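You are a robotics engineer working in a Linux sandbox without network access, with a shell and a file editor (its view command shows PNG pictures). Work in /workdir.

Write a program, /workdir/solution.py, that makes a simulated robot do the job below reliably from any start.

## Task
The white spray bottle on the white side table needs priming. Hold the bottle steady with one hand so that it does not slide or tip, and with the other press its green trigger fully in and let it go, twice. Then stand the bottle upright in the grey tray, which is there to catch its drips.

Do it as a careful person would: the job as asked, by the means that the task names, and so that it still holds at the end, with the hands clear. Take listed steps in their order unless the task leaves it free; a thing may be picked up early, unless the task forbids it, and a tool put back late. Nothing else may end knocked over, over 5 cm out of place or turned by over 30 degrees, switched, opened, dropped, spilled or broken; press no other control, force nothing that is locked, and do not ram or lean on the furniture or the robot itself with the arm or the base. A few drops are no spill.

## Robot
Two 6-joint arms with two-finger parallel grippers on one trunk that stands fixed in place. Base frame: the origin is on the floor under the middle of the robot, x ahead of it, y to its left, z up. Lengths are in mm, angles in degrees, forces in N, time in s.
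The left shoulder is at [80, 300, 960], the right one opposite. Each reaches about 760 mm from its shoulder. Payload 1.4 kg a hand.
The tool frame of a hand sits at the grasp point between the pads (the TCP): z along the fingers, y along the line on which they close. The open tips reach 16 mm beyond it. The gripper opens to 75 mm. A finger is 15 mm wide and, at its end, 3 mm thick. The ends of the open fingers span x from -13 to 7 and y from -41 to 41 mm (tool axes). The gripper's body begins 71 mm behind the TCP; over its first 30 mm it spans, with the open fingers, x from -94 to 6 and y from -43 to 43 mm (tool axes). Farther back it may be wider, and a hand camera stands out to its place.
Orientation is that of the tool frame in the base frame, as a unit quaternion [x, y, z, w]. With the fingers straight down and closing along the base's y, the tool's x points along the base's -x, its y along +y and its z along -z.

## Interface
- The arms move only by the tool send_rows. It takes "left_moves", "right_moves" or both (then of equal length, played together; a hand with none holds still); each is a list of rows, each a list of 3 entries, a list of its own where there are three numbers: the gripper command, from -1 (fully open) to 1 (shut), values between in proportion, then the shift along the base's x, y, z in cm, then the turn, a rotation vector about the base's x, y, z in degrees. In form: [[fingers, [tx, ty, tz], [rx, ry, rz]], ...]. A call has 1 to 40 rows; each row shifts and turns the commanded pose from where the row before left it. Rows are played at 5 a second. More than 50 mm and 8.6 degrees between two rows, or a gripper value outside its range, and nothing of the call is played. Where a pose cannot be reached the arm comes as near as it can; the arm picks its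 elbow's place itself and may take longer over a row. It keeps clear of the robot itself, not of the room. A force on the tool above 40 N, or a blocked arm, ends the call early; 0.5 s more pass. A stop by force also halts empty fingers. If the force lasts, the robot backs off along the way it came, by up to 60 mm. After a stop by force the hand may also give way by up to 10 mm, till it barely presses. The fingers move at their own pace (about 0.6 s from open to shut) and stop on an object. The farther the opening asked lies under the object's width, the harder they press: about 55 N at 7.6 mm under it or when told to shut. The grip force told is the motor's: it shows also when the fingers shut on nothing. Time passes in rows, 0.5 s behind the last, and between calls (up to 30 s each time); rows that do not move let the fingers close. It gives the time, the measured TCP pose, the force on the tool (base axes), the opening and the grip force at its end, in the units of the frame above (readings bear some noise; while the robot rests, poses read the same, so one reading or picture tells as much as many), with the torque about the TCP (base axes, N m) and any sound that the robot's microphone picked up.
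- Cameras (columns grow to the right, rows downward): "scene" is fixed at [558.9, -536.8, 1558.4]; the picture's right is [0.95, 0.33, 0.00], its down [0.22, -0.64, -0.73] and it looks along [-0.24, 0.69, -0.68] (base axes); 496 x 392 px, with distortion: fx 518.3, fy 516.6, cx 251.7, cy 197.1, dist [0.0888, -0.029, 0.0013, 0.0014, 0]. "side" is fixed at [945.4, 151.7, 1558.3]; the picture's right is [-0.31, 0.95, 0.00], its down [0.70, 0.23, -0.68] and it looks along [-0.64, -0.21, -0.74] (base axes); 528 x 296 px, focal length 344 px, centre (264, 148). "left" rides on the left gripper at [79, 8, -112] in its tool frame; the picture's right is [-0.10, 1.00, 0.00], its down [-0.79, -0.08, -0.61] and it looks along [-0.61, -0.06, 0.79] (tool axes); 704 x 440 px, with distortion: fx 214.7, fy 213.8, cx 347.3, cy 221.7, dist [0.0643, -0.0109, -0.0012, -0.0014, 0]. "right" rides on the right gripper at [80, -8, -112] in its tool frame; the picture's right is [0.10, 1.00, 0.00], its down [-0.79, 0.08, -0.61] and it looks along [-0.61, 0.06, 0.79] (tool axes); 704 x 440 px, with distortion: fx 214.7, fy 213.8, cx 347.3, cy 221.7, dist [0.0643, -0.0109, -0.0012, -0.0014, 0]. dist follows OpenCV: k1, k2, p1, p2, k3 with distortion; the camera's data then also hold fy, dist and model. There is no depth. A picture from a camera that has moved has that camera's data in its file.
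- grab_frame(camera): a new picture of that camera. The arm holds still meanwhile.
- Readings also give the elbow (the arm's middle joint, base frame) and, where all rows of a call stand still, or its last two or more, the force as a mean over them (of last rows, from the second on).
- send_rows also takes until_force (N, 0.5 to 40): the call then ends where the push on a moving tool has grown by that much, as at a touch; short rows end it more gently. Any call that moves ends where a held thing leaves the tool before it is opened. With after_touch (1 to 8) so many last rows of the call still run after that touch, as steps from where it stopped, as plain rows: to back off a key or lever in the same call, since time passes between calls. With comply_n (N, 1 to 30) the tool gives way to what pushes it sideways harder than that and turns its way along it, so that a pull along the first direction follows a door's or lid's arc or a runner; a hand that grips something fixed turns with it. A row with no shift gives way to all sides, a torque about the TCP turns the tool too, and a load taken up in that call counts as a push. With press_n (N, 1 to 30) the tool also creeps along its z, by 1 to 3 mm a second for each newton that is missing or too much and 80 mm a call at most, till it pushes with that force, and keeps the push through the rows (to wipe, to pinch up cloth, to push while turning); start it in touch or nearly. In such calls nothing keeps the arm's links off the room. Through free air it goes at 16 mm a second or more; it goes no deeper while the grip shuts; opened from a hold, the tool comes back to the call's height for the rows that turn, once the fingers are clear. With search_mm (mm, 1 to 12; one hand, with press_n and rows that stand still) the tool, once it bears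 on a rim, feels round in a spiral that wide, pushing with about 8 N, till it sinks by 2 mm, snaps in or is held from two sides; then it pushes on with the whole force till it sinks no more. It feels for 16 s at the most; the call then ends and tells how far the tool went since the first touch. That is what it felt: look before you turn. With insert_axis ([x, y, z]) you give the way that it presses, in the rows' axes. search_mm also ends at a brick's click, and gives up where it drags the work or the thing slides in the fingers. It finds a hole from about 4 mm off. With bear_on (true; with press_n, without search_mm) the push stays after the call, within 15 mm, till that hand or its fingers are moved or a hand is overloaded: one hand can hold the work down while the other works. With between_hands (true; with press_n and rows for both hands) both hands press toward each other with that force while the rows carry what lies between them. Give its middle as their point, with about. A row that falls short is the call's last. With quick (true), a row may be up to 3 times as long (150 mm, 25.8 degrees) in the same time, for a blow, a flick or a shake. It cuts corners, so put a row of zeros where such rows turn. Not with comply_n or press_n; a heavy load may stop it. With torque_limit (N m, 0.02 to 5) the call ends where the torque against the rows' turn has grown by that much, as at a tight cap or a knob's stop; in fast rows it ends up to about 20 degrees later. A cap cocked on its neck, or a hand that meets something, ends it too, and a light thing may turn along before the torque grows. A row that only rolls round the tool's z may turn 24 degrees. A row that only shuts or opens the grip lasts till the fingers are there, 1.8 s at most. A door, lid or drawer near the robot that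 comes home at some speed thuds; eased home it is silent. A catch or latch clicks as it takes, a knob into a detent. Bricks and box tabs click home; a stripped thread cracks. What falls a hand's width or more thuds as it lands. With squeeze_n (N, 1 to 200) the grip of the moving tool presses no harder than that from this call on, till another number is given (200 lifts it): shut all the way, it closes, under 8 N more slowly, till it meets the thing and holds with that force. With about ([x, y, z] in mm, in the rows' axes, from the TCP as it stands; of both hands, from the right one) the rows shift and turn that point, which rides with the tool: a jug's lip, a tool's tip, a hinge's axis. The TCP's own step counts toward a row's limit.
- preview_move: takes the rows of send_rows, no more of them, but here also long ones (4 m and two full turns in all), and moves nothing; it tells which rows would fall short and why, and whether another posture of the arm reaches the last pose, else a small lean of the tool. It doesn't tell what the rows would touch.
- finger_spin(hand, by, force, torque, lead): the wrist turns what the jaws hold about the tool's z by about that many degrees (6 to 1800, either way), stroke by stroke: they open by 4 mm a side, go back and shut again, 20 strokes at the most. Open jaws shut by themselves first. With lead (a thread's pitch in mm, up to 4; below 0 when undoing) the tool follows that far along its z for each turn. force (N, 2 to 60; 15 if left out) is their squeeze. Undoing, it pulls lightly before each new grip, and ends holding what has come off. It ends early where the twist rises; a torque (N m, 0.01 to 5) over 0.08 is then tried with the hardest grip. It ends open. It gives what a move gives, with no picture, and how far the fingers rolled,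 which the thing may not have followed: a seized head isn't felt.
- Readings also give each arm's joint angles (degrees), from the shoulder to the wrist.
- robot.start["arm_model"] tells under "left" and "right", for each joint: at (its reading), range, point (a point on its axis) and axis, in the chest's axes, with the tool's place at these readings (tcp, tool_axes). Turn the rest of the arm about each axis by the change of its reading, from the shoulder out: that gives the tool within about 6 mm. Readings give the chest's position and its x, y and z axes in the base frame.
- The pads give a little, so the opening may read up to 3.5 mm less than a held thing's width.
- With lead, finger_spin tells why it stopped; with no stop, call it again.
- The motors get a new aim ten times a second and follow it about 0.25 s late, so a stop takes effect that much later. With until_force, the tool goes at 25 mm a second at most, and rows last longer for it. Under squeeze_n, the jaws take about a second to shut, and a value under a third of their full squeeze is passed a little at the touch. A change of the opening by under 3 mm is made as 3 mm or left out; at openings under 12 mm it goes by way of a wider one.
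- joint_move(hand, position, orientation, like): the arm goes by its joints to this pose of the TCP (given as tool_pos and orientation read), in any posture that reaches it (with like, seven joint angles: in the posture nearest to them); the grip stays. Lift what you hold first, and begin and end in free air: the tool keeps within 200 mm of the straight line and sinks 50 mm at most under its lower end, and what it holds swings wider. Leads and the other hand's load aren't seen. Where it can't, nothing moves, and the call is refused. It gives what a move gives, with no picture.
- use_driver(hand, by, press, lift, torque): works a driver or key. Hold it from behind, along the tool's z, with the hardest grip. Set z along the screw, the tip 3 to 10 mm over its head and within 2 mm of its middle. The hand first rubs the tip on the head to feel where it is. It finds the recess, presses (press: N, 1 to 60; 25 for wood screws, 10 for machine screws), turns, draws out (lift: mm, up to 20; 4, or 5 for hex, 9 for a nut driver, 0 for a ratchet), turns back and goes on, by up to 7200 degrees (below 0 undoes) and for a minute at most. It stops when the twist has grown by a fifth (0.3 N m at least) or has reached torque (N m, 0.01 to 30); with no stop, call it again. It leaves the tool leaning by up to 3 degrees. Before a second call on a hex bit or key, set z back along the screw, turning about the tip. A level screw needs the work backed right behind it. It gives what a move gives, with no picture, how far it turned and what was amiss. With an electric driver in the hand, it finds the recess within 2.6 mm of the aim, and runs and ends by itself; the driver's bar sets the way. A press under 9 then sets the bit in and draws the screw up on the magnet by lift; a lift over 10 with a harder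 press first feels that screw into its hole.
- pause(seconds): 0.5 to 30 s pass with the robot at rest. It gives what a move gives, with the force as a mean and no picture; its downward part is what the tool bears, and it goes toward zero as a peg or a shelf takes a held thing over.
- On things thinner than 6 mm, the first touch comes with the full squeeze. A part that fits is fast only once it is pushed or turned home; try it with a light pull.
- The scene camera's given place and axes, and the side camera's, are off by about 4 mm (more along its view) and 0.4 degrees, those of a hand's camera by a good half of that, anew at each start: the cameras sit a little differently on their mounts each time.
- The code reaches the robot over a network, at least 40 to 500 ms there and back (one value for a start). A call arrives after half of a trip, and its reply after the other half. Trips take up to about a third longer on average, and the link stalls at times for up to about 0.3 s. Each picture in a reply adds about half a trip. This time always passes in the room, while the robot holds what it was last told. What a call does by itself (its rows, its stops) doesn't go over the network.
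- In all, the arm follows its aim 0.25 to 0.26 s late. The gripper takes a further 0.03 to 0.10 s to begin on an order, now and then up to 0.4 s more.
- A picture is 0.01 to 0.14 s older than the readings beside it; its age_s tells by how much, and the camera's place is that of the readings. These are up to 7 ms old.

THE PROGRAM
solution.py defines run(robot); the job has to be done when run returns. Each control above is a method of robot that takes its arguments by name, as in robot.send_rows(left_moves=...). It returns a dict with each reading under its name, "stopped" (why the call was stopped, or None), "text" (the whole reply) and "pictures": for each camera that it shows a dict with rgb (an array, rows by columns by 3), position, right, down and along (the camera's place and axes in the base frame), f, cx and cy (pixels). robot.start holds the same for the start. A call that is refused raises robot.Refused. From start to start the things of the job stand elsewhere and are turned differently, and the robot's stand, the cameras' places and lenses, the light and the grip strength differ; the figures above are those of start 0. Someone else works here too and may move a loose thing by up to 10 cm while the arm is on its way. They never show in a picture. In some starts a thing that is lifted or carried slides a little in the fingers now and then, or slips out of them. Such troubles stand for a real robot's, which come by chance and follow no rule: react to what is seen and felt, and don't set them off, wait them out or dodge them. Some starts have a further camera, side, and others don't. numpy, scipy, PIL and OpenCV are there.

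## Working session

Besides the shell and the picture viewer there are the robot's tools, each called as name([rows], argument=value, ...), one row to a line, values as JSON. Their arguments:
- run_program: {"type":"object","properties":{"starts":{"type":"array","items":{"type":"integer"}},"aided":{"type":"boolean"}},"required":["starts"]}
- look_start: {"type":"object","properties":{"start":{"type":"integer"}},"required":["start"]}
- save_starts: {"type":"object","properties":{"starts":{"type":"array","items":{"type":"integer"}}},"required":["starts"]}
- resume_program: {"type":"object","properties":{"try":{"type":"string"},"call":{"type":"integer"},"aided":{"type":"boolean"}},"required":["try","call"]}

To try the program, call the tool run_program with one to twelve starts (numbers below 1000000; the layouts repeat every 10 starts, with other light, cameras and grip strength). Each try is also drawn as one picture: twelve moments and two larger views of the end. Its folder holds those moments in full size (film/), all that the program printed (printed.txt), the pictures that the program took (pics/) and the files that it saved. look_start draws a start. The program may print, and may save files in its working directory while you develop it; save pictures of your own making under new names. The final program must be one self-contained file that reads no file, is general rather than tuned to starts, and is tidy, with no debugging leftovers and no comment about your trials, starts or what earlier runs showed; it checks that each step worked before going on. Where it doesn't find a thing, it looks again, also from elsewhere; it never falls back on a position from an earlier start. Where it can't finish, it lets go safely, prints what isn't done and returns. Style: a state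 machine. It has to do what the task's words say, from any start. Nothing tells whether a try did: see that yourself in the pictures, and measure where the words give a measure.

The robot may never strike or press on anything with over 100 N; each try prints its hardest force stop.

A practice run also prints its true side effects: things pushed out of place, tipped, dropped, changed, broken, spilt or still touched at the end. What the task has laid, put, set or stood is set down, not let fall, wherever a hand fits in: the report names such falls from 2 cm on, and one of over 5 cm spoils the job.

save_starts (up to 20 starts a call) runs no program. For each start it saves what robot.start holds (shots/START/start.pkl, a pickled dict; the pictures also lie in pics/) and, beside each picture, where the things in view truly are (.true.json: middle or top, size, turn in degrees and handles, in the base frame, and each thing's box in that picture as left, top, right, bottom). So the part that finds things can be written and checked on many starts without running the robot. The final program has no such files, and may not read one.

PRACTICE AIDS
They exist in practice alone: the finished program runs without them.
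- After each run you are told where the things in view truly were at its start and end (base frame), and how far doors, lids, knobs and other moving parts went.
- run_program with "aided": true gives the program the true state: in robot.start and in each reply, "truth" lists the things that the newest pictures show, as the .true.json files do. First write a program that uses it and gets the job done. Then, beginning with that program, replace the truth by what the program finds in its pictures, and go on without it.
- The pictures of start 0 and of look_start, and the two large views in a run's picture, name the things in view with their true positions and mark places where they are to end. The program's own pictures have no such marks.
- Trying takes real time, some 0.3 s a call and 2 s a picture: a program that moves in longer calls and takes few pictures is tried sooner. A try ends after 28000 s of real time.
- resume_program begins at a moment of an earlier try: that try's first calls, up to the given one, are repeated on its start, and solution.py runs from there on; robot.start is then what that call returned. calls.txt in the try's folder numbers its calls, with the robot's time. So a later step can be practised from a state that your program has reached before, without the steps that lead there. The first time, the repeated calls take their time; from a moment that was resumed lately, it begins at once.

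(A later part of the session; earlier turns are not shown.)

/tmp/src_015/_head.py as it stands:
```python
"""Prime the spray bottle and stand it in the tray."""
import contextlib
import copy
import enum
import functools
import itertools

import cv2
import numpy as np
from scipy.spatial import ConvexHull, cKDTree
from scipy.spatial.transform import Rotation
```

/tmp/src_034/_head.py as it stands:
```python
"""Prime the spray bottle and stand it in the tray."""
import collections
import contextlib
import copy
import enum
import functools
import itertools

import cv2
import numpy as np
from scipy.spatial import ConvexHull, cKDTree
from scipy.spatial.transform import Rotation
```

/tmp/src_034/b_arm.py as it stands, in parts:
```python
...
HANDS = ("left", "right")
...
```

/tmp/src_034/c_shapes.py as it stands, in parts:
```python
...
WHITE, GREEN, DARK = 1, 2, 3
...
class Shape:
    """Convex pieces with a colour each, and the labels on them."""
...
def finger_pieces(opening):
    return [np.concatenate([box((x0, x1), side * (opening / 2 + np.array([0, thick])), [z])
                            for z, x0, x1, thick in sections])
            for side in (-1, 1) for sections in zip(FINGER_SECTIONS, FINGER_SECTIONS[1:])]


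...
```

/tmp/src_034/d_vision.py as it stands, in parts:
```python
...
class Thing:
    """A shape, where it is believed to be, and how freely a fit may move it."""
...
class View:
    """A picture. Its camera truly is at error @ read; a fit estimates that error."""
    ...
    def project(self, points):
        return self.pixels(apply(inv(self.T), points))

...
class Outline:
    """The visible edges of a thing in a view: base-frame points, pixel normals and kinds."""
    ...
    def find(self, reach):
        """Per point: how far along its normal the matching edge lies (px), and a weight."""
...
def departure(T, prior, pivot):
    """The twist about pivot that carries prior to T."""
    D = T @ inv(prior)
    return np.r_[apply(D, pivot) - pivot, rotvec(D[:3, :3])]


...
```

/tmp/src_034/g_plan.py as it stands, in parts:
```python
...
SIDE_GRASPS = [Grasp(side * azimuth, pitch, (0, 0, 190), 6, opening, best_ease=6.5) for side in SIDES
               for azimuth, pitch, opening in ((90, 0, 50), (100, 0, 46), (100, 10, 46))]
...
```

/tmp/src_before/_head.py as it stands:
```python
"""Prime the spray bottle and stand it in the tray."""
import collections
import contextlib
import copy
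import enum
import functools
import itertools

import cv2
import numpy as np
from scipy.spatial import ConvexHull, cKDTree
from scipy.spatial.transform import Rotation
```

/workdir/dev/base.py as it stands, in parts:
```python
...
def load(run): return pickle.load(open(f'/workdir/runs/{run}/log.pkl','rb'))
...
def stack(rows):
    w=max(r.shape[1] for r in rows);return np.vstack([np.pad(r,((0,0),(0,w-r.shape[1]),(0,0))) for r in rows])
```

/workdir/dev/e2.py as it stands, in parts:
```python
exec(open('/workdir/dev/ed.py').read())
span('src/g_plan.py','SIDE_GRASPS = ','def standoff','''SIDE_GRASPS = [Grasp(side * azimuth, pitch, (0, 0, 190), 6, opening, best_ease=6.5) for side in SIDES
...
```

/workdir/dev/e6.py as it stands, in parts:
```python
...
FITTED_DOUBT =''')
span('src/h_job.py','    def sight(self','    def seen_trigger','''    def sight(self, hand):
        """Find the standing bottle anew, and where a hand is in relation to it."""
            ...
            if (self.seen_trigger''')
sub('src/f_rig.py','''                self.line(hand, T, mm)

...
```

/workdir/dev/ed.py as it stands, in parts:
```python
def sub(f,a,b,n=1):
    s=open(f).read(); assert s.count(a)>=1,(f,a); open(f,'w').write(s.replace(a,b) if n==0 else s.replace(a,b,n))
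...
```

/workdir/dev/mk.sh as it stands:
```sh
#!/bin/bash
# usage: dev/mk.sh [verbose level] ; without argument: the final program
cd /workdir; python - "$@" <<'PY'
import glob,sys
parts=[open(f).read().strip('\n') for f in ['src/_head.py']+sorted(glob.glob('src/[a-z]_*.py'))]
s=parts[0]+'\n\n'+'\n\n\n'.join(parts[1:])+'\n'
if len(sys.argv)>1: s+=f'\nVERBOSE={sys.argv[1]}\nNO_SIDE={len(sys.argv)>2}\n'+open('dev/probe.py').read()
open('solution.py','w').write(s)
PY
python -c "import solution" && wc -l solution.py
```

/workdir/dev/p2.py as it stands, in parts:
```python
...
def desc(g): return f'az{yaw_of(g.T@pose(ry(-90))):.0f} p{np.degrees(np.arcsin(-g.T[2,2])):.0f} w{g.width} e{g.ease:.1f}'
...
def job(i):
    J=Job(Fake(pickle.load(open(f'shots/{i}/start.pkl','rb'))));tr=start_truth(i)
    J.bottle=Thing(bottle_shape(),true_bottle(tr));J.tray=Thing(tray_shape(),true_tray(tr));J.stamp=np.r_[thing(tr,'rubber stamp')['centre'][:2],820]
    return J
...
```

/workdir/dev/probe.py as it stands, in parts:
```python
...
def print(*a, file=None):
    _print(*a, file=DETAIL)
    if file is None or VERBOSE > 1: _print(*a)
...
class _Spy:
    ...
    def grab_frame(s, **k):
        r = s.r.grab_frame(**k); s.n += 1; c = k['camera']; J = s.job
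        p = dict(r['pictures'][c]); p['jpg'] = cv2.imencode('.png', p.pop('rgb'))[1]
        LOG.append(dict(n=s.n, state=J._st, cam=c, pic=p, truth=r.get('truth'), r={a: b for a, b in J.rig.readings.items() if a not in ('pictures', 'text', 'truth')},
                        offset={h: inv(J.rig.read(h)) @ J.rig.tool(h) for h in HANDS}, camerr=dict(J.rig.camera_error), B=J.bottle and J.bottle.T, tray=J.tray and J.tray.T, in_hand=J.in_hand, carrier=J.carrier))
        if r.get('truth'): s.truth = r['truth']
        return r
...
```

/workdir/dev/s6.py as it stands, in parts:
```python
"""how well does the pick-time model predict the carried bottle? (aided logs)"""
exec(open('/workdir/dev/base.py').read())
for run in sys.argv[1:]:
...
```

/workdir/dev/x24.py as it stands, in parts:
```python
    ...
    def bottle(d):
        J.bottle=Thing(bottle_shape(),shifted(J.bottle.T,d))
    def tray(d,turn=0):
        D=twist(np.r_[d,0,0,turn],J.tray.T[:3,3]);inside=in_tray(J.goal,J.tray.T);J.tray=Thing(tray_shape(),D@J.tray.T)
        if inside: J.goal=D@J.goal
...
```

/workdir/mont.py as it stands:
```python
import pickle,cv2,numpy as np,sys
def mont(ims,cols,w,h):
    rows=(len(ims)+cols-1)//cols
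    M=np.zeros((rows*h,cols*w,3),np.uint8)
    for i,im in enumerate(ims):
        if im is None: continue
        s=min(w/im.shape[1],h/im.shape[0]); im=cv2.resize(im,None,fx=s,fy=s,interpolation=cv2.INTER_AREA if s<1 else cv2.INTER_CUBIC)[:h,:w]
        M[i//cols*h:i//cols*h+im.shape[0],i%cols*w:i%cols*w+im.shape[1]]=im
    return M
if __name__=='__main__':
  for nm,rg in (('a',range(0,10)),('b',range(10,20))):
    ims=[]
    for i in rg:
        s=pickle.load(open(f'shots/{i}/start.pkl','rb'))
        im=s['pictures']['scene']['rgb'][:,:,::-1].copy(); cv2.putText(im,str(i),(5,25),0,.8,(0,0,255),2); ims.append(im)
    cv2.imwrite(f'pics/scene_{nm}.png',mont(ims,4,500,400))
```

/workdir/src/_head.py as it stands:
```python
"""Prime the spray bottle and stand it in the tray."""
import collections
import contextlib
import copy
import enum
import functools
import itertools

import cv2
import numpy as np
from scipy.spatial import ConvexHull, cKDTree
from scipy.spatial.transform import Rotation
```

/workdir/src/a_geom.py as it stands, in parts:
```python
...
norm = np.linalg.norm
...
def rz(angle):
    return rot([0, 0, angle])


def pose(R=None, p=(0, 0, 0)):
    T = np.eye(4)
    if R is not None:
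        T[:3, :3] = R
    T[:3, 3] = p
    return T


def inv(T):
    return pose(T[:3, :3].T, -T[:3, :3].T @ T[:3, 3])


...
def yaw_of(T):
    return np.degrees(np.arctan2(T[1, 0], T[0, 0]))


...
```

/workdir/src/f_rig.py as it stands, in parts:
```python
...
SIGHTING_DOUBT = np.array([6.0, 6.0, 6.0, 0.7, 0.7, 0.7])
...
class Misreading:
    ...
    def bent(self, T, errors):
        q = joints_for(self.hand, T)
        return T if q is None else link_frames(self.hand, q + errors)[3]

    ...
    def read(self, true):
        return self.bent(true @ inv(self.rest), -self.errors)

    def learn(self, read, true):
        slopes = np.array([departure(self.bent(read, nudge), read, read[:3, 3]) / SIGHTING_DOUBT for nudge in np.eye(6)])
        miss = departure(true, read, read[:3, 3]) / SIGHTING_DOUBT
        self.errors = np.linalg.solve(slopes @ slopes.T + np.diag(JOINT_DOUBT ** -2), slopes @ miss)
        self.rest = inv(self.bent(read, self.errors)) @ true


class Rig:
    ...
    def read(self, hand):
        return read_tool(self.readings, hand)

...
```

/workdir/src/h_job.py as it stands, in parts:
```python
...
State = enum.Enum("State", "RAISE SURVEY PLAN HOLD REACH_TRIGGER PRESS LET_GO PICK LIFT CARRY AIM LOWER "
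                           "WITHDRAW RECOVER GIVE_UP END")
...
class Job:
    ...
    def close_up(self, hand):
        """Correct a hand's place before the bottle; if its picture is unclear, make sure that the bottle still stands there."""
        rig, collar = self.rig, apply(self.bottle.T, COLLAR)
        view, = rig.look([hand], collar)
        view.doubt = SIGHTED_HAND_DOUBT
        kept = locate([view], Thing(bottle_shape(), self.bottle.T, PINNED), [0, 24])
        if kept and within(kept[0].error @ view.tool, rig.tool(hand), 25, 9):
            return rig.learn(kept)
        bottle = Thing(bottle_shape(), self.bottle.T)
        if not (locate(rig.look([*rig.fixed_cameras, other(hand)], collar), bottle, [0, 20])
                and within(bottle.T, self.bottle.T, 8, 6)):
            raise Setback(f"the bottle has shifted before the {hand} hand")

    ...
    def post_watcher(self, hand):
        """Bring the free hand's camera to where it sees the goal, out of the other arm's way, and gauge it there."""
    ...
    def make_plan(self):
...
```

```bash
cd /workdir; python - <<'E'
exec(open('dev/ed.py').read())
sub('src/f_rig.py','''        slopes = np.array([departure(self.bent(read, nudge), read, read[:3, 3]) / SIGHTING_DOUBT for nudge in np.eye(6)])
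        miss = departure(true, read, read[:3, 3]) / SIGHTING_DOUBT
''','''        tcp = read[:3, 3]
        slopes = np.array([departure(self.bent(read, nudge), read, tcp) for nudge in np.eye(6)]) / SIGHTING_DOUBT
        miss = departure(true, read, tcp) / SIGHTING_DOUBT
''')
sub('src/h_job.py','''"""Correct a hand's place before the bottle; if its picture is unclear, make sure that the bottle still stands there."""''','''"""Correct a hand's place before the bottle; if its picture is unclear, check that the bottle hasn't moved."""''')
E
cat > dev/q12.py <<'E'
"""whole plans for random layouts"""
exec(open('/workdir/dev/p2.py').read().split("if __name__")[0])
rng=np.random.default_rng(int(sys.argv[1]));res=collections.Counter()
for i in range(int(sys.argv[2])):
    J=job(i%10)
    while True:
        b=np.r_[rng.uniform(340,560),rng.uniform(-170,60),820];t=np.r_[rng.uniform(420,730),rng.uniform(-120,240),820]
        if 150<norm(b-t)<380 and norm(J.stamp-t)>130 and norm(J.stamp-b)>130: break
    J.bottle.T=pose(rz(rng.uniform(-180,180)),b);J.tray.T=pose(rz(rng.uniform(0,180)),t)
    out=f'B{b[:2]} {yaw_of(J.bottle.T):.0f} T{t[:2]} {yaw_of(J.tray.T):.0f} S{J.stamp[:2]}';picks=0;end='LOOP';side=0
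    J.travel=lambda *a:None;J.rig.look=lambda *a:[]
    for k in range(8):
        try:
            st=J.make_plan()
            if st is State.HOLD: out+=' prime';J.presses=2
            elif st is State.PICK:
                h,g,D=J.plan;J.in_hand,J.goal=inv(g.T),D;J.post_watcher(h)
                out+=f' {h[0]}:{desc(g).split(" w")[0]}';J.bottle.T=D;picks+=1;side+=g in SIDE_GRASPS
            else: end=st.name;break
        except Setback as e: end=str(e);break
    res[end,picks,side]+=1
    if end!='END' or picks>2 or side: print(out,end,flush=True)
print(sorted(res.items()))
E
export OMP_NUM_THREADS=1 OPENBLAS_NUM_THREADS=1; (timeout 560 python dev/q12.py 1 100 > /tmp/d1 2>&1 & timeout 560 python dev/q12.py 2 100 > /tmp/d2 2>&1; wait); cat /tmp/d1 /tmp/d2
```

```text
B[424.4 -54.1] 81 T[708.4 -36.2] 87 S[618. 145.] prime r:az-90 p-0 END
B[479.   18.5] 116 T[709.2 -61.6] 140 S[714. 240.] prime r:az-100 p-0 END
B[415.5  58.5] -67 T[716.4 -89.9] 130 S[719. 190.] prime r:az90 p-0 END
B[522.1  44.8] 91 T[717.8  21.7] 115 S[618. 145.] prime r:az0 p10 r:az0 p-0 l:az0 p-0 END
B[510.5  11.1] -94 T[676.7 -15.7] 115 S[668. 152.] r:az180 p8 prime r:az180 p8 l:az180 p-0 END
B[ 535.9 -152.2] -105 T[685.6  -6.5] 88 S[718. 337.] r:az180 p8 prime l:az100 p-0 END
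B[441.5  13.8] -7 T[ 623.3 -105.3] 33 S[668. 152.] l:az0 p30 prime l:az0 p10 r:az0 p10 END
[(('END', 1, 0), 67), (('END', 1, 1), 3), (('END', 2, 0), 26), (('END', 2, 1), 1), (('END', 3, 0), 3)]
B[475.8 -53.5] 68 T[719.1 -38.4] 100 S[583. 190.] prime r:az0 p20 r:az-90 p-0 END
B[ 552.9 -159.9] 77 T[693.6  81.4] 35 S[592. 190.] l:az-100 p-0 prime r:az0 p-8 END
B[481.  -87.2] -11 T[636.2 -88.7] 106 S[714. 240.] r:az0 p30 prime r:az0 p30 l:az0 p-8 END
B[455.1 -95.3] 85 T[730.   -9.5] 112 S[621. 240.] prime r:az-90 p-0 END
B[ 430.  -142.2] -117 T[560.1 186.4] 144 S[714. 240.] r:az180 p8 prime r:az180 p8 l:az180 p8 END
B[ 501.  -105.6] -108 T[670.8  13.7] 93 S[583. 190.] r:az180 p8 prime r:az180 p8 l:az180 p-0 END
B[534.5 -29.6] 153 T[709.1 103.9] 93 S[621. 240.] prime l:az180 p8 l:az-100 p-0 END
B[521.3 -59.7] -15 T[ 688.4 -109.2] 66 S[714. 240.] l:az0 p10 prime l:az0 p-0 r:az0 p-0 END
B[349.8  10.8] -70 T[628.7 220.9] 89 S[718. 337.] prime l:az0 p20 l:az90 p-0 END
B[ 404.4 -139.5] 136 T[500.2 212.9] 81 S[718. 204.] l:az180 p8 prime l:az180 p8 r:az180 p-0 END
B[431.5 -66. ] -17 T[669.3 -76.2] 24 S[618. 145.] l:az0 p10 prime l:az0 p10 r:az0 p-0 END
B[ 464.4 -119. ] 150 T[714.6 -74.7] 116 S[586. 240.] prime r:az-100 p-0 END
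[(('END', 1, 0), 61), (('END', 1, 1), 2), (('END', 2, 0), 27), (('END', 2, 1), 4), (('END', 3, 0), 6)]
```

```bash
cd /workdir; dev/mk.sh; awk 'length>120{print FNR": "length}' solution.py; grep -nE "open\(|pickle|truth|VERBOSE|probe|start [0-9]" solution.py; tail -5 solution.py
```

```text
1617 solution.py
        return State.END


def run(robot):
    Job(robot).run()
```

run_program(starts=[70,71,72,73,74,75,76,77,78,79])

```text
start 70: the program ran to its end; ended at 298 s after 281 calls; force stops 0; side effects: none; picture: runs/035_start70/film.png
truly, at the start (base frame, mm): spray bottle middle [418.0, -116.0, 955.0], turned -151.0 degrees; spray bottle trigger middle [450.0, -98.0, 1045.0], turned to -0.0 degrees (shut 0.0, open 20.0); housing tray top [575.0, 103.0, 823.0], turned -50.0 degrees; rubber stamp middle [621.0, 240.0, 859.0], turned -90.0 degrees; housing tray middle [575.0, 103.0, 834.0], turned -50.0 degrees; workpiece pallet middle [582.0, 590.0, 823.0], turned -90.0 degrees
truly, at the end (base frame, mm): spray bottle middle [578.0, 102.0, 958.0], turned 130.0 degrees; spray bottle trigger middle [602.0, 73.0, 1048.0], turned to -0.0 degrees (shut 0.0, open 20.0); housing tray top [575.0, 103.0, 823.0], turned -50.0 degrees; rubber stamp middle [621.0, 240.0, 859.0], turned -90.0 degrees; housing tray middle [575.0, 103.0, 834.0], turned -50.0 degrees
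truly, parts that move: spray bottle trigger turns from 0 (shut) to 20 (open) degrees: -0 at the start, -0 to 20 on the way, -0 at the end
CARRY: the bottle has slipped in the right hand
Done: the bottle is primed and stands in the tray.

start 71: the program ran to its end; ended at 350 s after 373 calls; force stops 0; side effects: none; picture: runs/035_start71/film.png
truly, at the start (base frame, mm): spray bottle middle [396.0, -133.0, 955.0], turned 163.0 degrees; spray bottle trigger middle [432.0, -143.0, 1045.0], turned to -0.0 degrees (shut 0.0, open 20.0); housing tray top [436.0, 220.0, 823.0], turned -90.0 degrees; housing tray middle [436.0, 220.0, 834.0], turned -90.0 degrees; rubber stamp middle [586.0, 240.0, 859.0], turned -90.0 degrees; workpiece pallet middle [532.0, 590.0, 823.0], turned -90.0 degrees
truly, at the end (base frame, mm): spray bottle middle [437.0, 224.0, 958.0], turned -97.0 degrees; spray bottle trigger middle [441.0, 260.0, 1048.0], turned to -0.0 degrees (shut 0.0, open 20.0); housing tray top [436.0, 220.0, 823.0], turned -90.0 degrees; housing tray middle [436.0, 220.0, 834.0], turned -90.0 degrees; rubber stamp middle [586.0, 240.0, 859.0], turned -90.0 degrees
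truly, parts that move: spray bottle trigger turns from 0 (shut) to 20 (open) degrees: -0 at the start, -0 to 20 on the way, -0 at the end
Done: the bottle is primed and stands in the tray.

start 72: the program ran to its end; ended at 243 s after 170 calls; force stops 0; side effects: none; picture: runs/035_start72/film.png
truly, at the start (base frame, mm): spray bottle middle [541.0, -108.0, 955.0], turned -169.0 degrees; spray bottle trigger middle [577.0, -100.0, 1045.0], turned to -0.0 degrees (shut 0.0, open 20.0); housing tray top [692.0, 35.0, 823.0], turned 34.0 degrees; rubber stamp middle [718.0, 204.0, 859.0], turned -90.0 degrees; housing tray middle [692.0, 35.0, 834.0], turned 34.0 degrees; workpiece pallet middle [632.0, 640.0, 823.0], turned -90.0 degrees
truly, at the end (base frame, mm): spray bottle middle [694.0, 37.0, 958.0], turned -146.0 degrees; spray bottle trigger middle [725.0, 58.0, 1048.0], turned to -0.0 degrees (shut 0.0, open 20.0); housing tray top [692.0, 35.0, 823.0], turned 34.0 degrees
truly, parts that move: spray bottle trigger turns from 0 (shut) to 20 (open) degrees: -0 at the start, -0 to 20 on the way, -0 at the end
Done: the bottle is primed and stands in the tray.

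start 73: the program ran to its end; ended at 265 s after 254 calls; force stops 0; side effects: none; picture: runs/035_start73/film.png
truly, at the start (base frame, mm): spray bottle middle [478.0, 0.0, 955.0], turned 54.0 degrees; spray bottle trigger middle [456.0, -30.0, 1045.0], turned to -0.0 degrees (shut 0.0, open 20.0); housing tray top [711.0, 109.0, 823.0], turned -31.0 degrees; rubber stamp middle [718.0, 337.0, 859.0], turned -90.0 degrees; housing tray middle [711.0, 109.0, 834.0], turned -31.0 degrees; workpiece pallet middle [632.0, 640.0, 823.0], turned -90.0 degrees
truly, at the end (base frame, mm): spray bottle middle [709.0, 113.0, 958.0], turned -32.0 degrees; spray bottle trigger middle [678.0, 132.0, 1048.0], turned to -0.0 degrees (shut 0.0, open 20.0); housing tray top [711.0, 109.0, 823.0], turned -31.0 degrees
truly, parts that move: spray bottle trigger turns from 0 (shut) to 20 (open) degrees: -0 at the start, -0 to 20 on the way, -0 at the end
Done: the bottle is primed and stands in the tray.

start 74: the program ran to its end; ended at 223 s after 184 calls; force stops 0; side effects: none; picture: runs/035_start74/film.png
truly, at the start (base frame, mm): spray bottle middle [418.0, -95.0, 955.0], turned 154.0 degrees; spray bottle trigger middle [451.0, -111.0, 1045.0], turned to -0.0 degrees (shut 0.0, open 20.0); housing tray top [585.0, 37.0, 823.0], turned 108.0 degrees; rubber stamp middle [592.0, 190.0, 859.0], turned -90.0 degrees; workpiece pallet middle [582.0, 540.0, 823.0], turned -90.0 degrees; housing tray middle [585.0, 37.0, 834.0], turned 108.0 degrees
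truly, at the end (base frame, mm): spray bottle middle [587.0, 37.0, 958.0], turned 116.0 degrees; spray bottle trigger middle [603.0, 4.0, 1048.0], turned to -0.0 degrees (shut 0.0, open 20.0); housing tray top [585.0, 37.0, 823.0], turned 108.0 degrees; rubber stamp middle [592.0, 190.0, 859.0], turned -90.0 degrees
truly, parts that move: spray bottle trigger turns from 0 (shut) to 20 (open) degrees: -0 at the start, -0 to 20 on the way, -0 at the end
Done: the bottle is primed and stands in the tray.

start 75: the program ran to its end; ended at 194 s after 159 calls; force stops 0; side effects: none; picture: runs/035_start75/film.png
truly, at the start (base frame, mm): spray bottle middle [444.0, -97.0, 955.0], turned 53.0 degrees; spray bottle trigger middle [422.0, -126.0, 1045.0], turned to -0.0 degrees (shut 0.0, open 20.0); housing tray top [601.0, -83.0, 823.0], turned 42.0 degrees; housing tray middle [601.0, -83.0, 834.0], turned 42.0 degrees; rubber stamp middle [668.0, 152.0, 859.0], turned -90.0 degrees; workpiece pallet middle [582.0, 590.0, 823.0], turned -90.0 degrees
truly, at the end (base frame, mm): spray bottle middle [599.0, -86.0, 958.0], turned 43.0 degrees; spray bottle trigger middle [573.0, -111.0, 1048.0], turned to -0.0 degrees (shut 0.0, open 20.0); housing tray top [601.0, -83.0, 823.0], turned 42.0 degrees
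truly, parts that move: spray bottle trigger turns from 0 (shut) to 20 (open) degrees: -0 at the start, -0 to 20 on the way, -0 at the end
Done: the bottle is primed and stands in the tray.

start 76: the program ran to its end; ended at 317 s after 274 calls; force stops 0; side effects: none; picture: runs/035_start76/film.png
truly, at the start (base frame, mm): spray bottle middle [419.0, -94.0, 955.0], turned 41.0 degrees; spray bottle trigger middle [392.0, -118.0, 1045.0], turned to -0.0 degrees (shut 0.0, open 20.0); housing tray top [671.0, 127.0, 823.0], turned 92.0 degrees; rubber stamp middle [714.0, 240.0, 859.0], turned -90.0 degrees; housing tray middle [671.0, 127.0, 834.0], turned 92.0 degrees; workpiece pallet middle [582.0, 590.0, 823.0], turned -90.0 degrees
truly, at the end (base frame, mm): spray bottle middle [667.0, 128.0, 958.0], turned -70.0 degrees; spray bottle trigger middle [655.0, 162.0, 1048.0], turned to -0.0 degrees (shut 0.0, open 20.0); housing tray top [671.0, 127.0, 823.0], turned 92.0 degrees
truly, parts that move: spray bottle trigger turns from 0 (shut) to 20 (open) degrees: -0 at the start, -0 to 20 on the way, -0 at the end
Done: the bottle is primed and stands in the tray.

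start 77: the program ran to its end; ended at 387 s after 320 calls; force stops 0; side effects: none; picture: runs/035_start77/film.png
truly, at the start (base frame, mm): spray bottle middle [358.0, -114.0, 955.0], turned 165.0 degrees; spray bottle trigger middle [394.0, -123.0, 1045.0], turned to -0.0 degrees (shut 0.0, open 20.0); housing tray top [440.0, 47.0, 823.0], turned 154.0 degrees; rubber stamp middle [583.0, 190.0, 859.0], turned -90.0 degrees; housing tray middle [440.0, 47.0, 834.0], turned 154.0 degrees; workpiece pallet middle [532.0, 540.0, 823.0], turned -90.0 degrees; cylinder housing middle [698.0, 606.0, 825.0], turned -90.0 degrees
truly, at the end (base frame, mm): spray bottle middle [445.0, 48.0, 958.0], turned 154.0 degrees; spray bottle trigger middle [478.0, 32.0, 1048.0], turned to -0.0 degrees (shut 0.0, open 20.0); housing tray top [440.0, 47.0, 823.0], turned 154.0 degrees; housing tray middle [440.0, 47.0, 834.0], turned 154.0 degrees; rubber stamp middle [583.0, 190.0, 859.0], turned -90.0 degrees
truly, parts that move: spray bottle trigger turns from 0 (shut) to 20 (open) degrees: -0 at the start, -0 to 20 on the way, -0 at the end
LIFT: the bottle has slipped in the left hand
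PRESS: the trigger didn't go fully in
Done: the bottle is primed and stands in the tray.

start 78: the program ran to its end; ended at 307 s after 238 calls; force stops 0; side effects: none; picture: runs/035_start78/film.png
truly, at the start (base frame, mm): spray bottle middle [415.0, -46.0, 955.0], turned 160.0 degrees; spray bottle trigger middle [450.0, -58.0, 1045.0], turned to -0.0 degrees (shut 0.0, open 20.0); housing tray top [627.0, -29.0, 823.0], turned 59.0 degrees; rubber stamp middle [618.0, 145.0, 859.0], turned -90.0 degrees; workpiece pallet middle [532.0, 590.0, 823.0], turned -90.0 degrees; housing tray middle [627.0, -29.0, 834.0], turned 59.0 degrees
truly, at the end (base frame, mm): spray bottle middle [631.0, -26.0, 958.0], turned -127.0 degrees; spray bottle trigger middle [653.0, 3.0, 1048.0], turned to -0.0 degrees (shut 0.0, open 20.0); housing tray top [627.0, -29.0, 823.0], turned 59.0 degrees; rubber stamp middle [618.0, 145.0, 859.0], turned -90.0 degrees
truly, parts that move: spray bottle trigger turns from 0 (shut) to 20 (open) degrees: -0 at the start, -0 to 20 on the way, -0 at the end
Done: the bottle is primed and stands in the tray.

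start 79: the program ran to its end; ended at 207 s after 230 calls; force stops 0; side effects: none; picture: runs/035_start79/film.png
truly, at the start (base frame, mm): spray bottle middle [476.0, -34.0, 955.0], turned 13.0 degrees; spray bottle trigger middle [440.0, -42.0, 1045.0], turned to -0.0 degrees (shut 0.0, open 20.0); housing tray top [702.0, -47.0, 823.0], turned 49.0 degrees; workpiece pallet middle [582.0, 540.0, 823.0], turned -90.0 degrees; rubber stamp middle [719.0, 190.0, 859.0], turned -90.0 degrees; housing tray middle [702.0, -47.0, 834.0], turned 49.0 degrees
truly, at the end (base frame, mm): spray bottle middle [701.0, -48.0, 958.0], turned 42.0 degrees; spray bottle trigger middle [673.0, -72.0, 1048.0], turned to -0.0 degrees (shut 0.0, open 20.0); housing tray top [702.0, -47.0, 823.0], turned 49.0 degrees
truly, parts that move: spray bottle trigger turns from 0 (shut) to 20 (open) degrees: -0 at the start, -0 to 20 on the way, -0 at the end
Done: the bottle is primed and stands in the tray.
```

View /workdir/runs/035_start77/film.png

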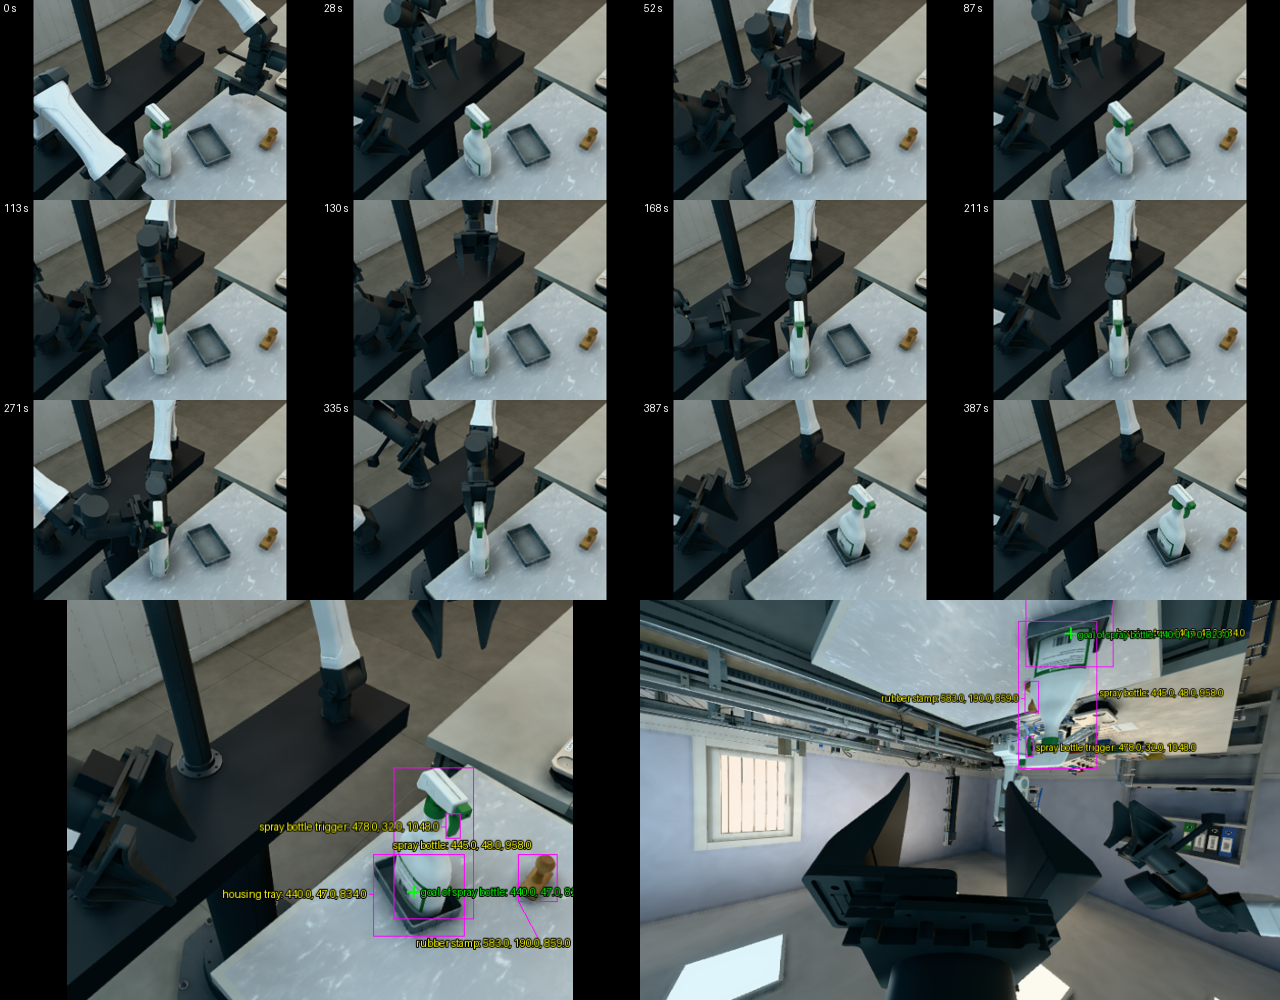

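```bash
cd /workdir; ls runs/035_start77 runs/035_start77/film; ls runs/035_start77/pics | wc -l; head -5 runs/035_start77/calls.txt | cut -c1-250; grep -n "0.0133" runs/035_start77/calls.txt | cut -c1-250
```

```text
runs/035_start77:
calls.txt
film
film.png
pics
printed.txt
solution.py

runs/035_start77/film:
00_0s.png
01_28s.png
02_52s.png
03_87s.png
04_113s.png
05_130s.png
06_168s.png
07_211s.png
08_271s.png
09_335s.png
10_387s.png
11_387s.png
258
1 2.6 s send_rows
2 5.3 s send_rows
3 7.1 s send_rows
4 10.5 s send_rows
5 10.6 s grab_frame
```

```bash
cd /workdir; ls runs/035_start77/pics | head -12 | tr '\n' ' '; cat runs/035_start77/pics/$(ls runs/035_start77/pics | grep json | sed -n 3p) | head -c 700; echo; awk '{printf "%s:%s%s ", $1, substr($4,1,1), ($1%10==0?"("$2")":"")}' runs/035_start77/calls.txt | cut -c1-1900; ls runs/035_start77/pics | tr '\n' ' ' | cut -c1-3000
```

```text
000_left.json 000_left.png 000_right.json 000_right.png 000_scene.json 000_scene.png 000_side.json 000_side.png 007_scene.json 007_scene.png 008_side.json 008_side.png {"position": [646.4, -429.9, 1586.9], "right": [0.7635, 0.6459, 0.0], "down": [0.4748, -0.5612, -0.678], "along": [-0.4379, 0.5176, -0.7351], "f": 518.3, "cx": 251.7, "cy": 197.1, "fy": 516.6, "dist": [0.0888, -0.029, 0.0013, 0.0014, 0], "model": "radial", "age_s": 0.099}
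1:s 2:s 3:s 4:s 5:g 6:g 7:g 8:g 9:s 10:g(28.0) 11:g 12:g 13:s 14:s 15:s 16:s 17:s 18:s 19:g 20:s(36.7) 21:s 22:g 23:s 24:g 25:g 26:g 27:g 28:s 29:s 30:g(45.8) 31:j 32:j 33:j 34:j 35:j 36:p 37:s 38:s 39:s 40:s(59.9) 41:s 42:s 43:g 44:g 45:g 46:g 47:s 48:g 49:g 50:g(87.1) 51:s 52:s 53:g 54:s 55:s 56:g 57:s 58:s 59:g 60:g(96.5) 61:g 62:g 63:s 64:s 65:g 66:j 67:j 68:j 69:j 70:j(106.4) 71:g 72:g 73:g 74:g 75:j 76:g 77:j 78:g 79:j 80:g(110.9) 81:j 82:g 83:j 84:g 85:j 86:g 87:g 88:g 89:g 90:g(115.0) 91:j 92:j 93:j 94:j 95:j 96:j 97:j 98:j 99:j 100:g(123.1) 101:g 102:g 103:g 104:s 105:s 106:s 107:s 108:s 109:s 110:g(140.5) 111:g 112:g 113:g 114:s 115:g 116:g 117:g 118:s 119:s 120:s(154.9) 121:g 122:s 123:s 124:g 125:s 126:g 127:s 128:s 129:s 130:s(168.0) 131:g 132:g 133:g 134:s 135:s 136:s 137:s 138:s 139:s 140:g(174.7) 141:s 142:s 143:g 144:s 145:s 146:g 147:s 148:s 149:s 150:s(184.5) 151:s 152:s 153:s 154:g 155:s 156:s 157:s 158:s 159:g 160:g(193.4) 161:s 162:s 163:s 164:g 165:p 166:s 167:s 168:s 169:s 170:s(210.6) 171:s 172:s 173:s 174:s 175:s 176:g 177:g 178:g 179:g 180:s(235.5) 181:g 182:g 183:g 184:s 185:s 186:g 187:s 188:s 189:s 190:s(243.3) 191:g 192:s 193:s 194:s 195:g 196:s 197:s 198:s 199:s 200:g(256.1) 201:g 202:g 203:s 204:s 205:g 206:s 207:s 208:g 209:s 210:s(265.3) 211:s 212:s 213:s 214:g 215:s 216:s 217:g 218:s 219:s 220:s(274.8) 221:s 222:s 223:g 224:g 225:s 226:s 227:s 228:s 229:s 230:s(290.3) 231:s 232:s 233:s 234:s 235:g 236:g 237:g 238:g 239:s 240:g(313.5) 241:g 242:g 243:s 244:s 245:g 246:s 247:s 248:s 249:s 250:g(321.2) 251:s 252:s 253:g 254:s 255:s 256:g 257:j 258:j 259:j 260:j(338.7) 261:j 262:j 263:g 264:g 265:g 266:g 267:j 268:g 269:j 270:g(344.0) 271:j 272:g 273:j 274:g 275:g 276:g 277:g 278:j 279:g 280:j(349.4) 281:g 282:j 283:g 284:j 285:g 286:j 287:g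 288:j 289:g 290:g(353.9) 291:g 292:g 293:g 294:j 295:j 296:j 297:j 298:j 299:j 300:j(360.9) 301:
000_left.json 000_left.png 000_right.json 000_right.png 000_scene.json 000_scene.png 000_side.json 000_side.png 007_scene.json 007_scene.png 008_side.json 008_side.png 009_left.json 009_left.png 010_right.json 010_right.png 013_left.json 013_left.png 014_scene.json 014_scene.png 015_side.json 015_side.png 023_left.json 023_left.png 026_left.json 026_left.png 029_left.json 029_left.png 030_scene.json 030_scene.png 031_side.json 031_side.png 032_right.json 032_right.png 036_right.json 036_right.png 052_scene.json 052_scene.png 053_side.json 053_side.png 054_left.json 054_left.png 055_right.json 055_right.png 058_left.json 058_left.png 059_scene.json 059_scene.png 060_side.json 060_side.png 063_left.json 063_left.png 067_left.json 067_left.png 070_left.json 070_left.png 071_scene.json 071_scene.png 072_side.json 072_side.png 073_right.json 073_right.png 077_right.json 077_right.png 083_scene.json 083_scene.png 084_side.json 084_side.png 085_right.json 085_right.png 086_left.json 086_left.png 088_left.json 088_left.png 090_left.json 090_left.png 092_left.json 092_left.png 094_left.json 094_left.png 097_left.json 097_left.png 099_left.json 099_left.png 100_scene.json 100_scene.png 101_side.json 101_side.png 102_right.json 102_right.png 103_left.json 103_left.png 114_scene.json 114_scene.png 115_side.json 115_side.png 116_right.json 116_right.png 117_left.json 117_left.png 126_scene.json 126_scene.png 127_side.json 127_side.png 128_left.json 128_left.png 129_right.json 129_right.png 132_left.json 132_left.png 133_scene.json 133_scene.png 134_side.json 134_side.png 138_left.json 138_left.png 141_left.json 141_left.png 144_left.json 144_left.png 149_right.json 149_right.png 150_scene.json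 150_scene.png 151_side.json 151_side.png 158_right.json 158_right.png 162_right.json 162_right.png 165_right.json 165_right.png 174_right.json 174_right.png 179_right.json 179_right.png 180_right.json 180_right.png 184_right.json 184_right.png 199_scene.json 199_scene.png 200_side.json 200_side.png 201_left.json 201_left.png 202_right.json 202_right.png 204_left.json 204_left.png 205_scene.json 205_scene.png 206_side.json 206_side.png 209_left.json 209_left.png 214_left.json 214_left.png 218_left.json 218_left.png 224_right.json 224_right.png 225_scene.json 225_scene.png 226_side.json 226_side.png 229_right.json 229_right.png 232_right.json 232_right.png 238_right.json 238_right.png 242_right.json 242_right.png 248_right.json 248_right.png 249_right.json 249_right.png 261_scene.json 261_scene.png 262_side.json 262_side.png 263_left.json 263_left.png 264_right.json 264_right.png 266_left.json 266_left.png 267_scene.json 267_scene.png 268_side.json 268_side.png 271_left.json 271_left.png 276_left.json 276_left.png 279_left.json 279_left.png 283_right.json 283_right.png 290_scene.json 290_scene.png 291_side.json 291_side.png 292_right.json 292_right.png 293_left.json 293_left.png 295_left.json 295_left.png 297_left.json 297_left.png 299_left.json 299_left.png 301_scene.jso
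```

```bash
cd /workdir; cat > dev/u3.py <<'E'
"""u3.py RUN... : the hand pictures in which the fingers stand 44-54 mm apart (pinch), each with the hand's next picture"""
exec(open('/workdir/dev/base.py').read())
MOUNT={'left':([79,8,-112],[[-.10,1,0],[-.79,-.08,-.61],[-.61,-.06,.79]]),'right':([80,-8,-112],[[.10,1,0],[-.79,.08,-.61],[-.61,.06,.79]])}
def opening(f,h):
    p=json.load(open(f[:-3]+'json'));p['rgb']=cv2.imread(f)[...,::-1];p['position'],(p['right'],p['down'],p['along'])=MOUNT[h]
    v=View('x',p,{});W=np.arange(20,77,2.);sc=[]
    for w in W:
        o=Outline(v,Thing(Shape([(q,DARK) for q in finger_pieces(w)],seen_above=-45),np.eye(4)));sc.append(o.find(3)[1].mean())
    return W[np.argmax(sc)],v
rows=[]
for run in sys.argv[1:]:
    F=sorted(f for f in glob.glob(f'runs/{run}/pics/*.png') if f.split('_')[-1][:-4] in HANDS);ims=[];H=[f.split('_')[-1][:-4] for f in F]
    O=[opening(f,h) for f,h in zip(F,H)];tags=[]
    for k,(w,v) in enumerate(O):
        if 42<=w<=53 and k and O[k-1][0]>70 and H[k-1]==H[k]:
            for j in (k,k+1):
                u,t=np.round(O[j][1].project(np.zeros(3))).astype(int);im=cv2.imread(F[j])[t-45:t+115,u-90:u+90][::-1,::-1]
                im=(255*(im/255.)**.6).astype(np.uint8);cv2.putText(im,run[9:]+' '+os.path.basename(F[j])[:5],(2,154),0,.45,(0,255,255),1);ims.append(im)
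            tags.append((os.path.basename(F[k])[:-4],w))
    print(run,tags)
    if ims: rows.append(np.hstack(ims))
half=(len(rows)+1)//2;A,B=stack(rows[:half]),stack(rows[half:]) if rows[half:] else None
out=A if B is None else np.hstack([A,np.zeros((len(A),14,3),np.uint8),np.pad(B,((0,len(A)-len(B)),(0,0),(0,0)))])
cv2.imwrite('pics/u3.png',out)
E
python dev/u3.py 035_start7{0,1,2,3,4,5,6,7,8,9}
```

```text
035_start70 [('070_left', np.float64(46.0))]
035_start71 [('152_left', np.float64(52.0)), ('169_left', np.float64(52.0))]
035_start72 []
035_start73 [('056_left', np.float64(50.0)), ('068_left', np.float64(48.0))]
035_start74 [('053_right', np.float64(52.0)), ('066_right', np.float64(50.0))]
035_start75 [('056_left', np.float64(44.0)), ('068_left', np.float64(44.0))]
035_start76 [('063_left', np.float64(52.0))]
035_start77 [('174_right', np.float64(48.0)), ('184_right', np.float64(46.0)), ('242_right', np.float64(50.0))]
035_start78 [('065_right', np.float64(50.0))]
035_start79 []
```

View /workdir/pics/u3.png

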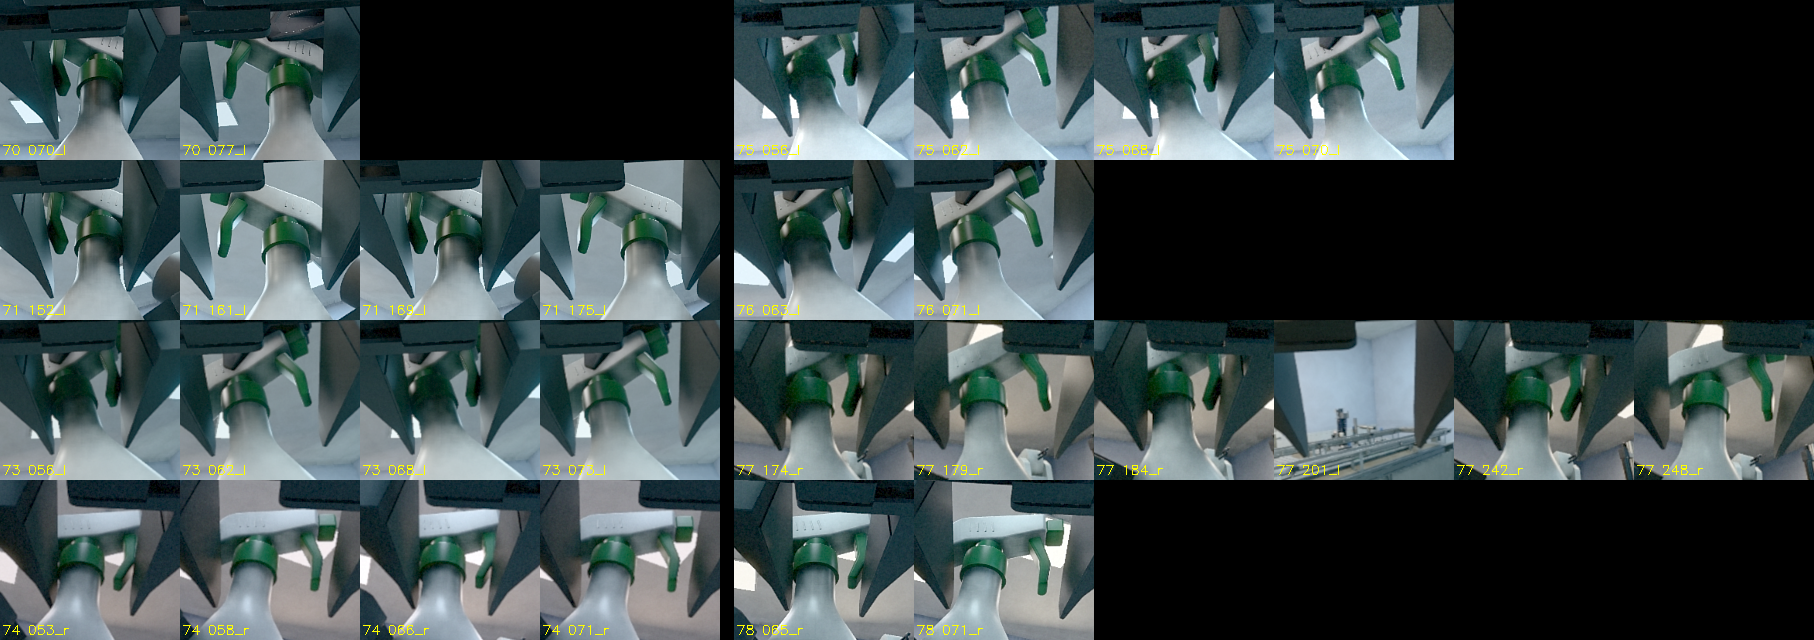

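```bash
cd /workdir; cp solution.py /tmp/solution_035.py; cat > solution.py <<'E'
import pickle
def run(robot):
    s=robot.start
    print({k:v for k,v in s.items() if 'width' in k or 'finger' in k or k=='stopped'})
    r=robot.grab_frame(camera='right')
    print([t for t in r['truth'] if 'bottle' in t['name']])
    pickle.dump((dict(s),dict(r)),open('moment.pkl','wb'))
E
```

```text
(no output)
```

resume_program(try="035_start77", call=163, aided=true)

```text
start 77: the program ran to its end; ended at 197 s after 1 calls; force stops 0; side effects: spray is still touched; spray trigger is still touched; picture: runs/036_start77/film.png
truly, at the start (base frame, mm): spray bottle middle [358.0, -114.0, 955.0], turned 165.0 degrees; spray bottle trigger middle [394.0, -123.0, 1045.0], turned to -0.0 degrees (shut 0.0, open 20.0); housing tray top [440.0, 47.0, 823.0], turned 154.0 degrees; rubber stamp middle [583.0, 190.0, 859.0], turned -90.0 degrees; housing tray middle [440.0, 47.0, 834.0], turned 154.0 degrees; workpiece pallet middle [532.0, 540.0, 823.0], turned -90.0 degrees; cylinder housing middle [698.0, 606.0, 825.0], turned -90.0 degrees
truly, at the end (base frame, mm): spray bottle middle [355.0, -105.0, 956.0], turned 132.0 degrees; spray bottle trigger middle [373.0, -126.0, 1046.0], turned to 20.0 degrees (shut 0.0, open 20.0); housing tray top [440.0, 47.0, 823.0], turned 154.0 degrees; housing tray middle [440.0, 47.0, 834.0], turned 154.0 degrees; rubber stamp middle [583.0, 190.0, 859.0], turned -90.0 degrees
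truly, parts that move: spray bottle trigger turns from 0 (shut) to 20 (open) degrees: -0 at the start, -0 to 20 on the way, 20 at the end
{'stopped': None, 'left_grip_width': 55.9, 'left_finger_force': 59.8, 'right_grip_width': 48.2, 'right_finger_force': 60.0}
[{'name': 'spray bottle', 'centre': [355.0, -105.0, 956.0], 'size': [111.0, 58.0, 270.0], 'yaw': 132.0, 'tilt': 1, 'foot_top_z': [819.0, 1092.0]}, {'name': 'spray bottle trigger', 'centre': [373.0, -126.0, 1046.0], 'handles': [[376.0, -129.0, 1039.0]], 'moves': 'turns', 'axis': [0.74, 0.67, 0.01], 'pivot': [375.0, -129.0, 1069.0], 'now': 20.0, 'shut_open': [0.0, 20.0]}]
```

```bash
cd /workdir; cp /tmp/solution_035.py solution.py; python - <<'E'
import cv2,numpy as np
ims=[]
for n in ('165','174','184','242'):
    im=cv2.imread(f'runs/035_start77/pics/{n}_right.png')[185:350,255:440][::-1,::-1]
    im=cv2.resize((255*(im/255.)**.55).astype(np.uint8),None,fx=2.4,fy=2.4,interpolation=cv2.INTER_CUBIC);cv2.putText(im,n,(4,20),0,.7,(0,255,255),2);ims.append(im)
cv2.imwrite('pics/u4.png',np.hstack(ims))
E
```

```text
(no output)
```

View /workdir/pics/u4.png

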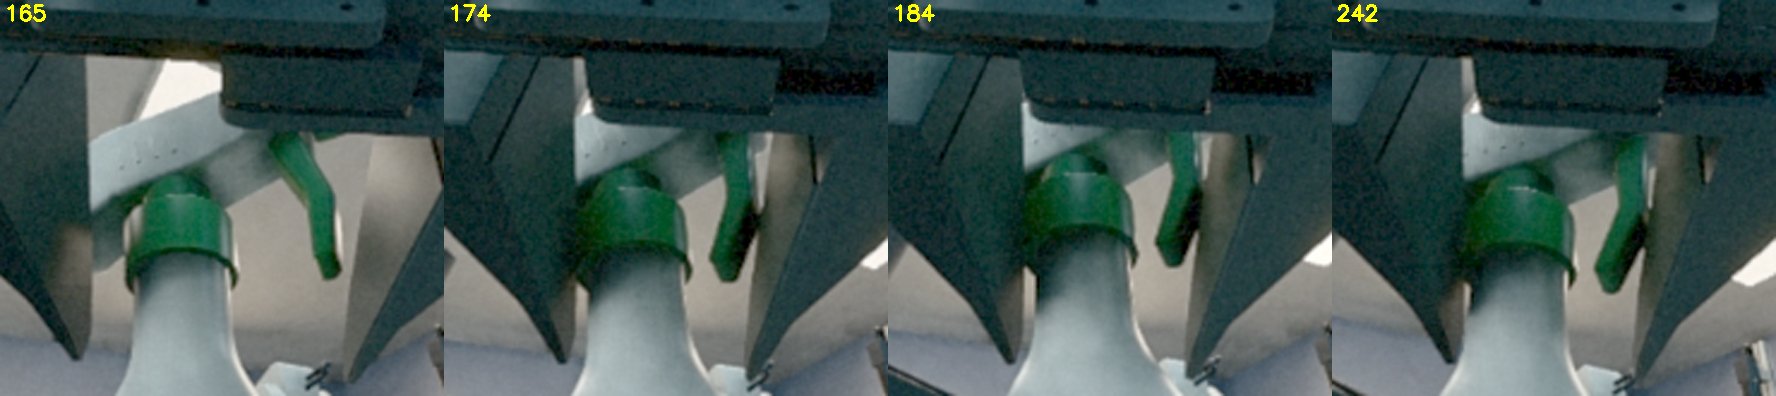

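```bash
cd /workdir; grep -B3 "PRESS: the trigger didn't" runs/02[0-9]_*/detail.txt runs/03[0-4]_*/detail.txt | cut -c1-230; echo; cat runs/02[3-69]_*/detail.txt runs/034_*/detail.txt | grep -A1 "^   angle" | grep -B1 " press " | grep -v "^--" | paste - - | sed -E 's/^ +angle ([A-Za-z0-9.]+).* w([0-9.]+) f([0-9.]+)$/\1 \2 \3/' | python -c "
import sys,collections,numpy as np
R=[l.split() for l in sys.stdin];print(collections.Counter(r[0] for r in R));W=np.array([[float(r[1]),float(r[2])] for r in R]);print(len(W),np.percentile(W,[0,2,10,50,90,98,100],axis=0).T)"
```

```text
runs/023_start1/detail.txt-#104 180s   close l dq [ 0.3 -0.3  0.1 -0.8  0.8 -0.6] B [ 394.5 -137.8  819.5] -16 t0.1 | true [ 394.8 -137.4  820. ] -16 t0 | r [-1.3  1.3 -0. ] [-0.3  0.1  0.5] w56.0 f53.0 | l [ 4.6  1.4 -0.7] [ 0.1 
runs/023_start1/detail.txt-#106 183s reach_trigger B [ 394.5 -137.8  819.5] -16 t0.1 | true [ 394.8 -137.4  820. ] -16 t0 | r [-1.2  1.2 -0.1] [-0.3  0.1  0.5] w56.0 f52.5 | l [ 0.9 -0.2  0.3] [-0.1 -0.  -0. ] w74.9 f0.1
runs/023_start1/detail.txt-   angle 0.0
runs/023_start1/detail.txt:PRESS: the trigger didn't go fully in
--
runs/023_start7/detail.txt-   angle 0.0
runs/023_start7/detail.txt-#45 74s let_go B [ 358.2 -112.2  819.6] -15 t0.0 | true [ 353.8 -113.4  822. ] -15 t4 | r [-0.9 -0.4  0.4] [ 0.1 -0.1  0.9] w55.9 f59.9 | l [ 4.9  5.3 -0.7] [ 0.4 -0.9 -3.2] w74.7 f0.1
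runs/023_start7/detail.txt-   angle None
runs/023_start7/detail.txt:PRESS: the trigger didn't go fully in
--
runs/023_start7/detail.txt-#138 244s   close l dq [-0.5 -0.9  0.1 -1.  -0.5  2.3] B [ 364.8 -113.7  819.9] -15 t0.0 | true [ 361.8 -114.4  820. ] -15 t0 | r [-1.7 -0.8 -0.4] [-0.2 -0.  -0.2] w55.9 f60.7 | l [ 0.6 -0.   0.1] [ 0.1 
runs/023_start7/detail.txt-#138 244s reach_trigger B [ 364.8 -113.7  819.9] -15 t0.0 | true [ 361.8 -114.4  820. ] -15 t0 | r [-1.7 -0.8 -0.4] [-0.2 -0.  -0.2] w55.9 f60.7 | l [ 0.6 -0.   0.1] [ 0.1 -0.1 -0.1] w75.1 f0.1
runs/023_start7/detail.txt-   angle 0.0
runs/023_start7/detail.txt:PRESS: the trigger didn't go fully in

Counter({'20.0': 94, '18.0': 11, 'None': 3})
108 [[39.1   40.412 46.34  48.    50.5   51.086 51.4  ]
 [20.    32.914 48.88  53.6   58.13  60.1   60.3  ]]
```

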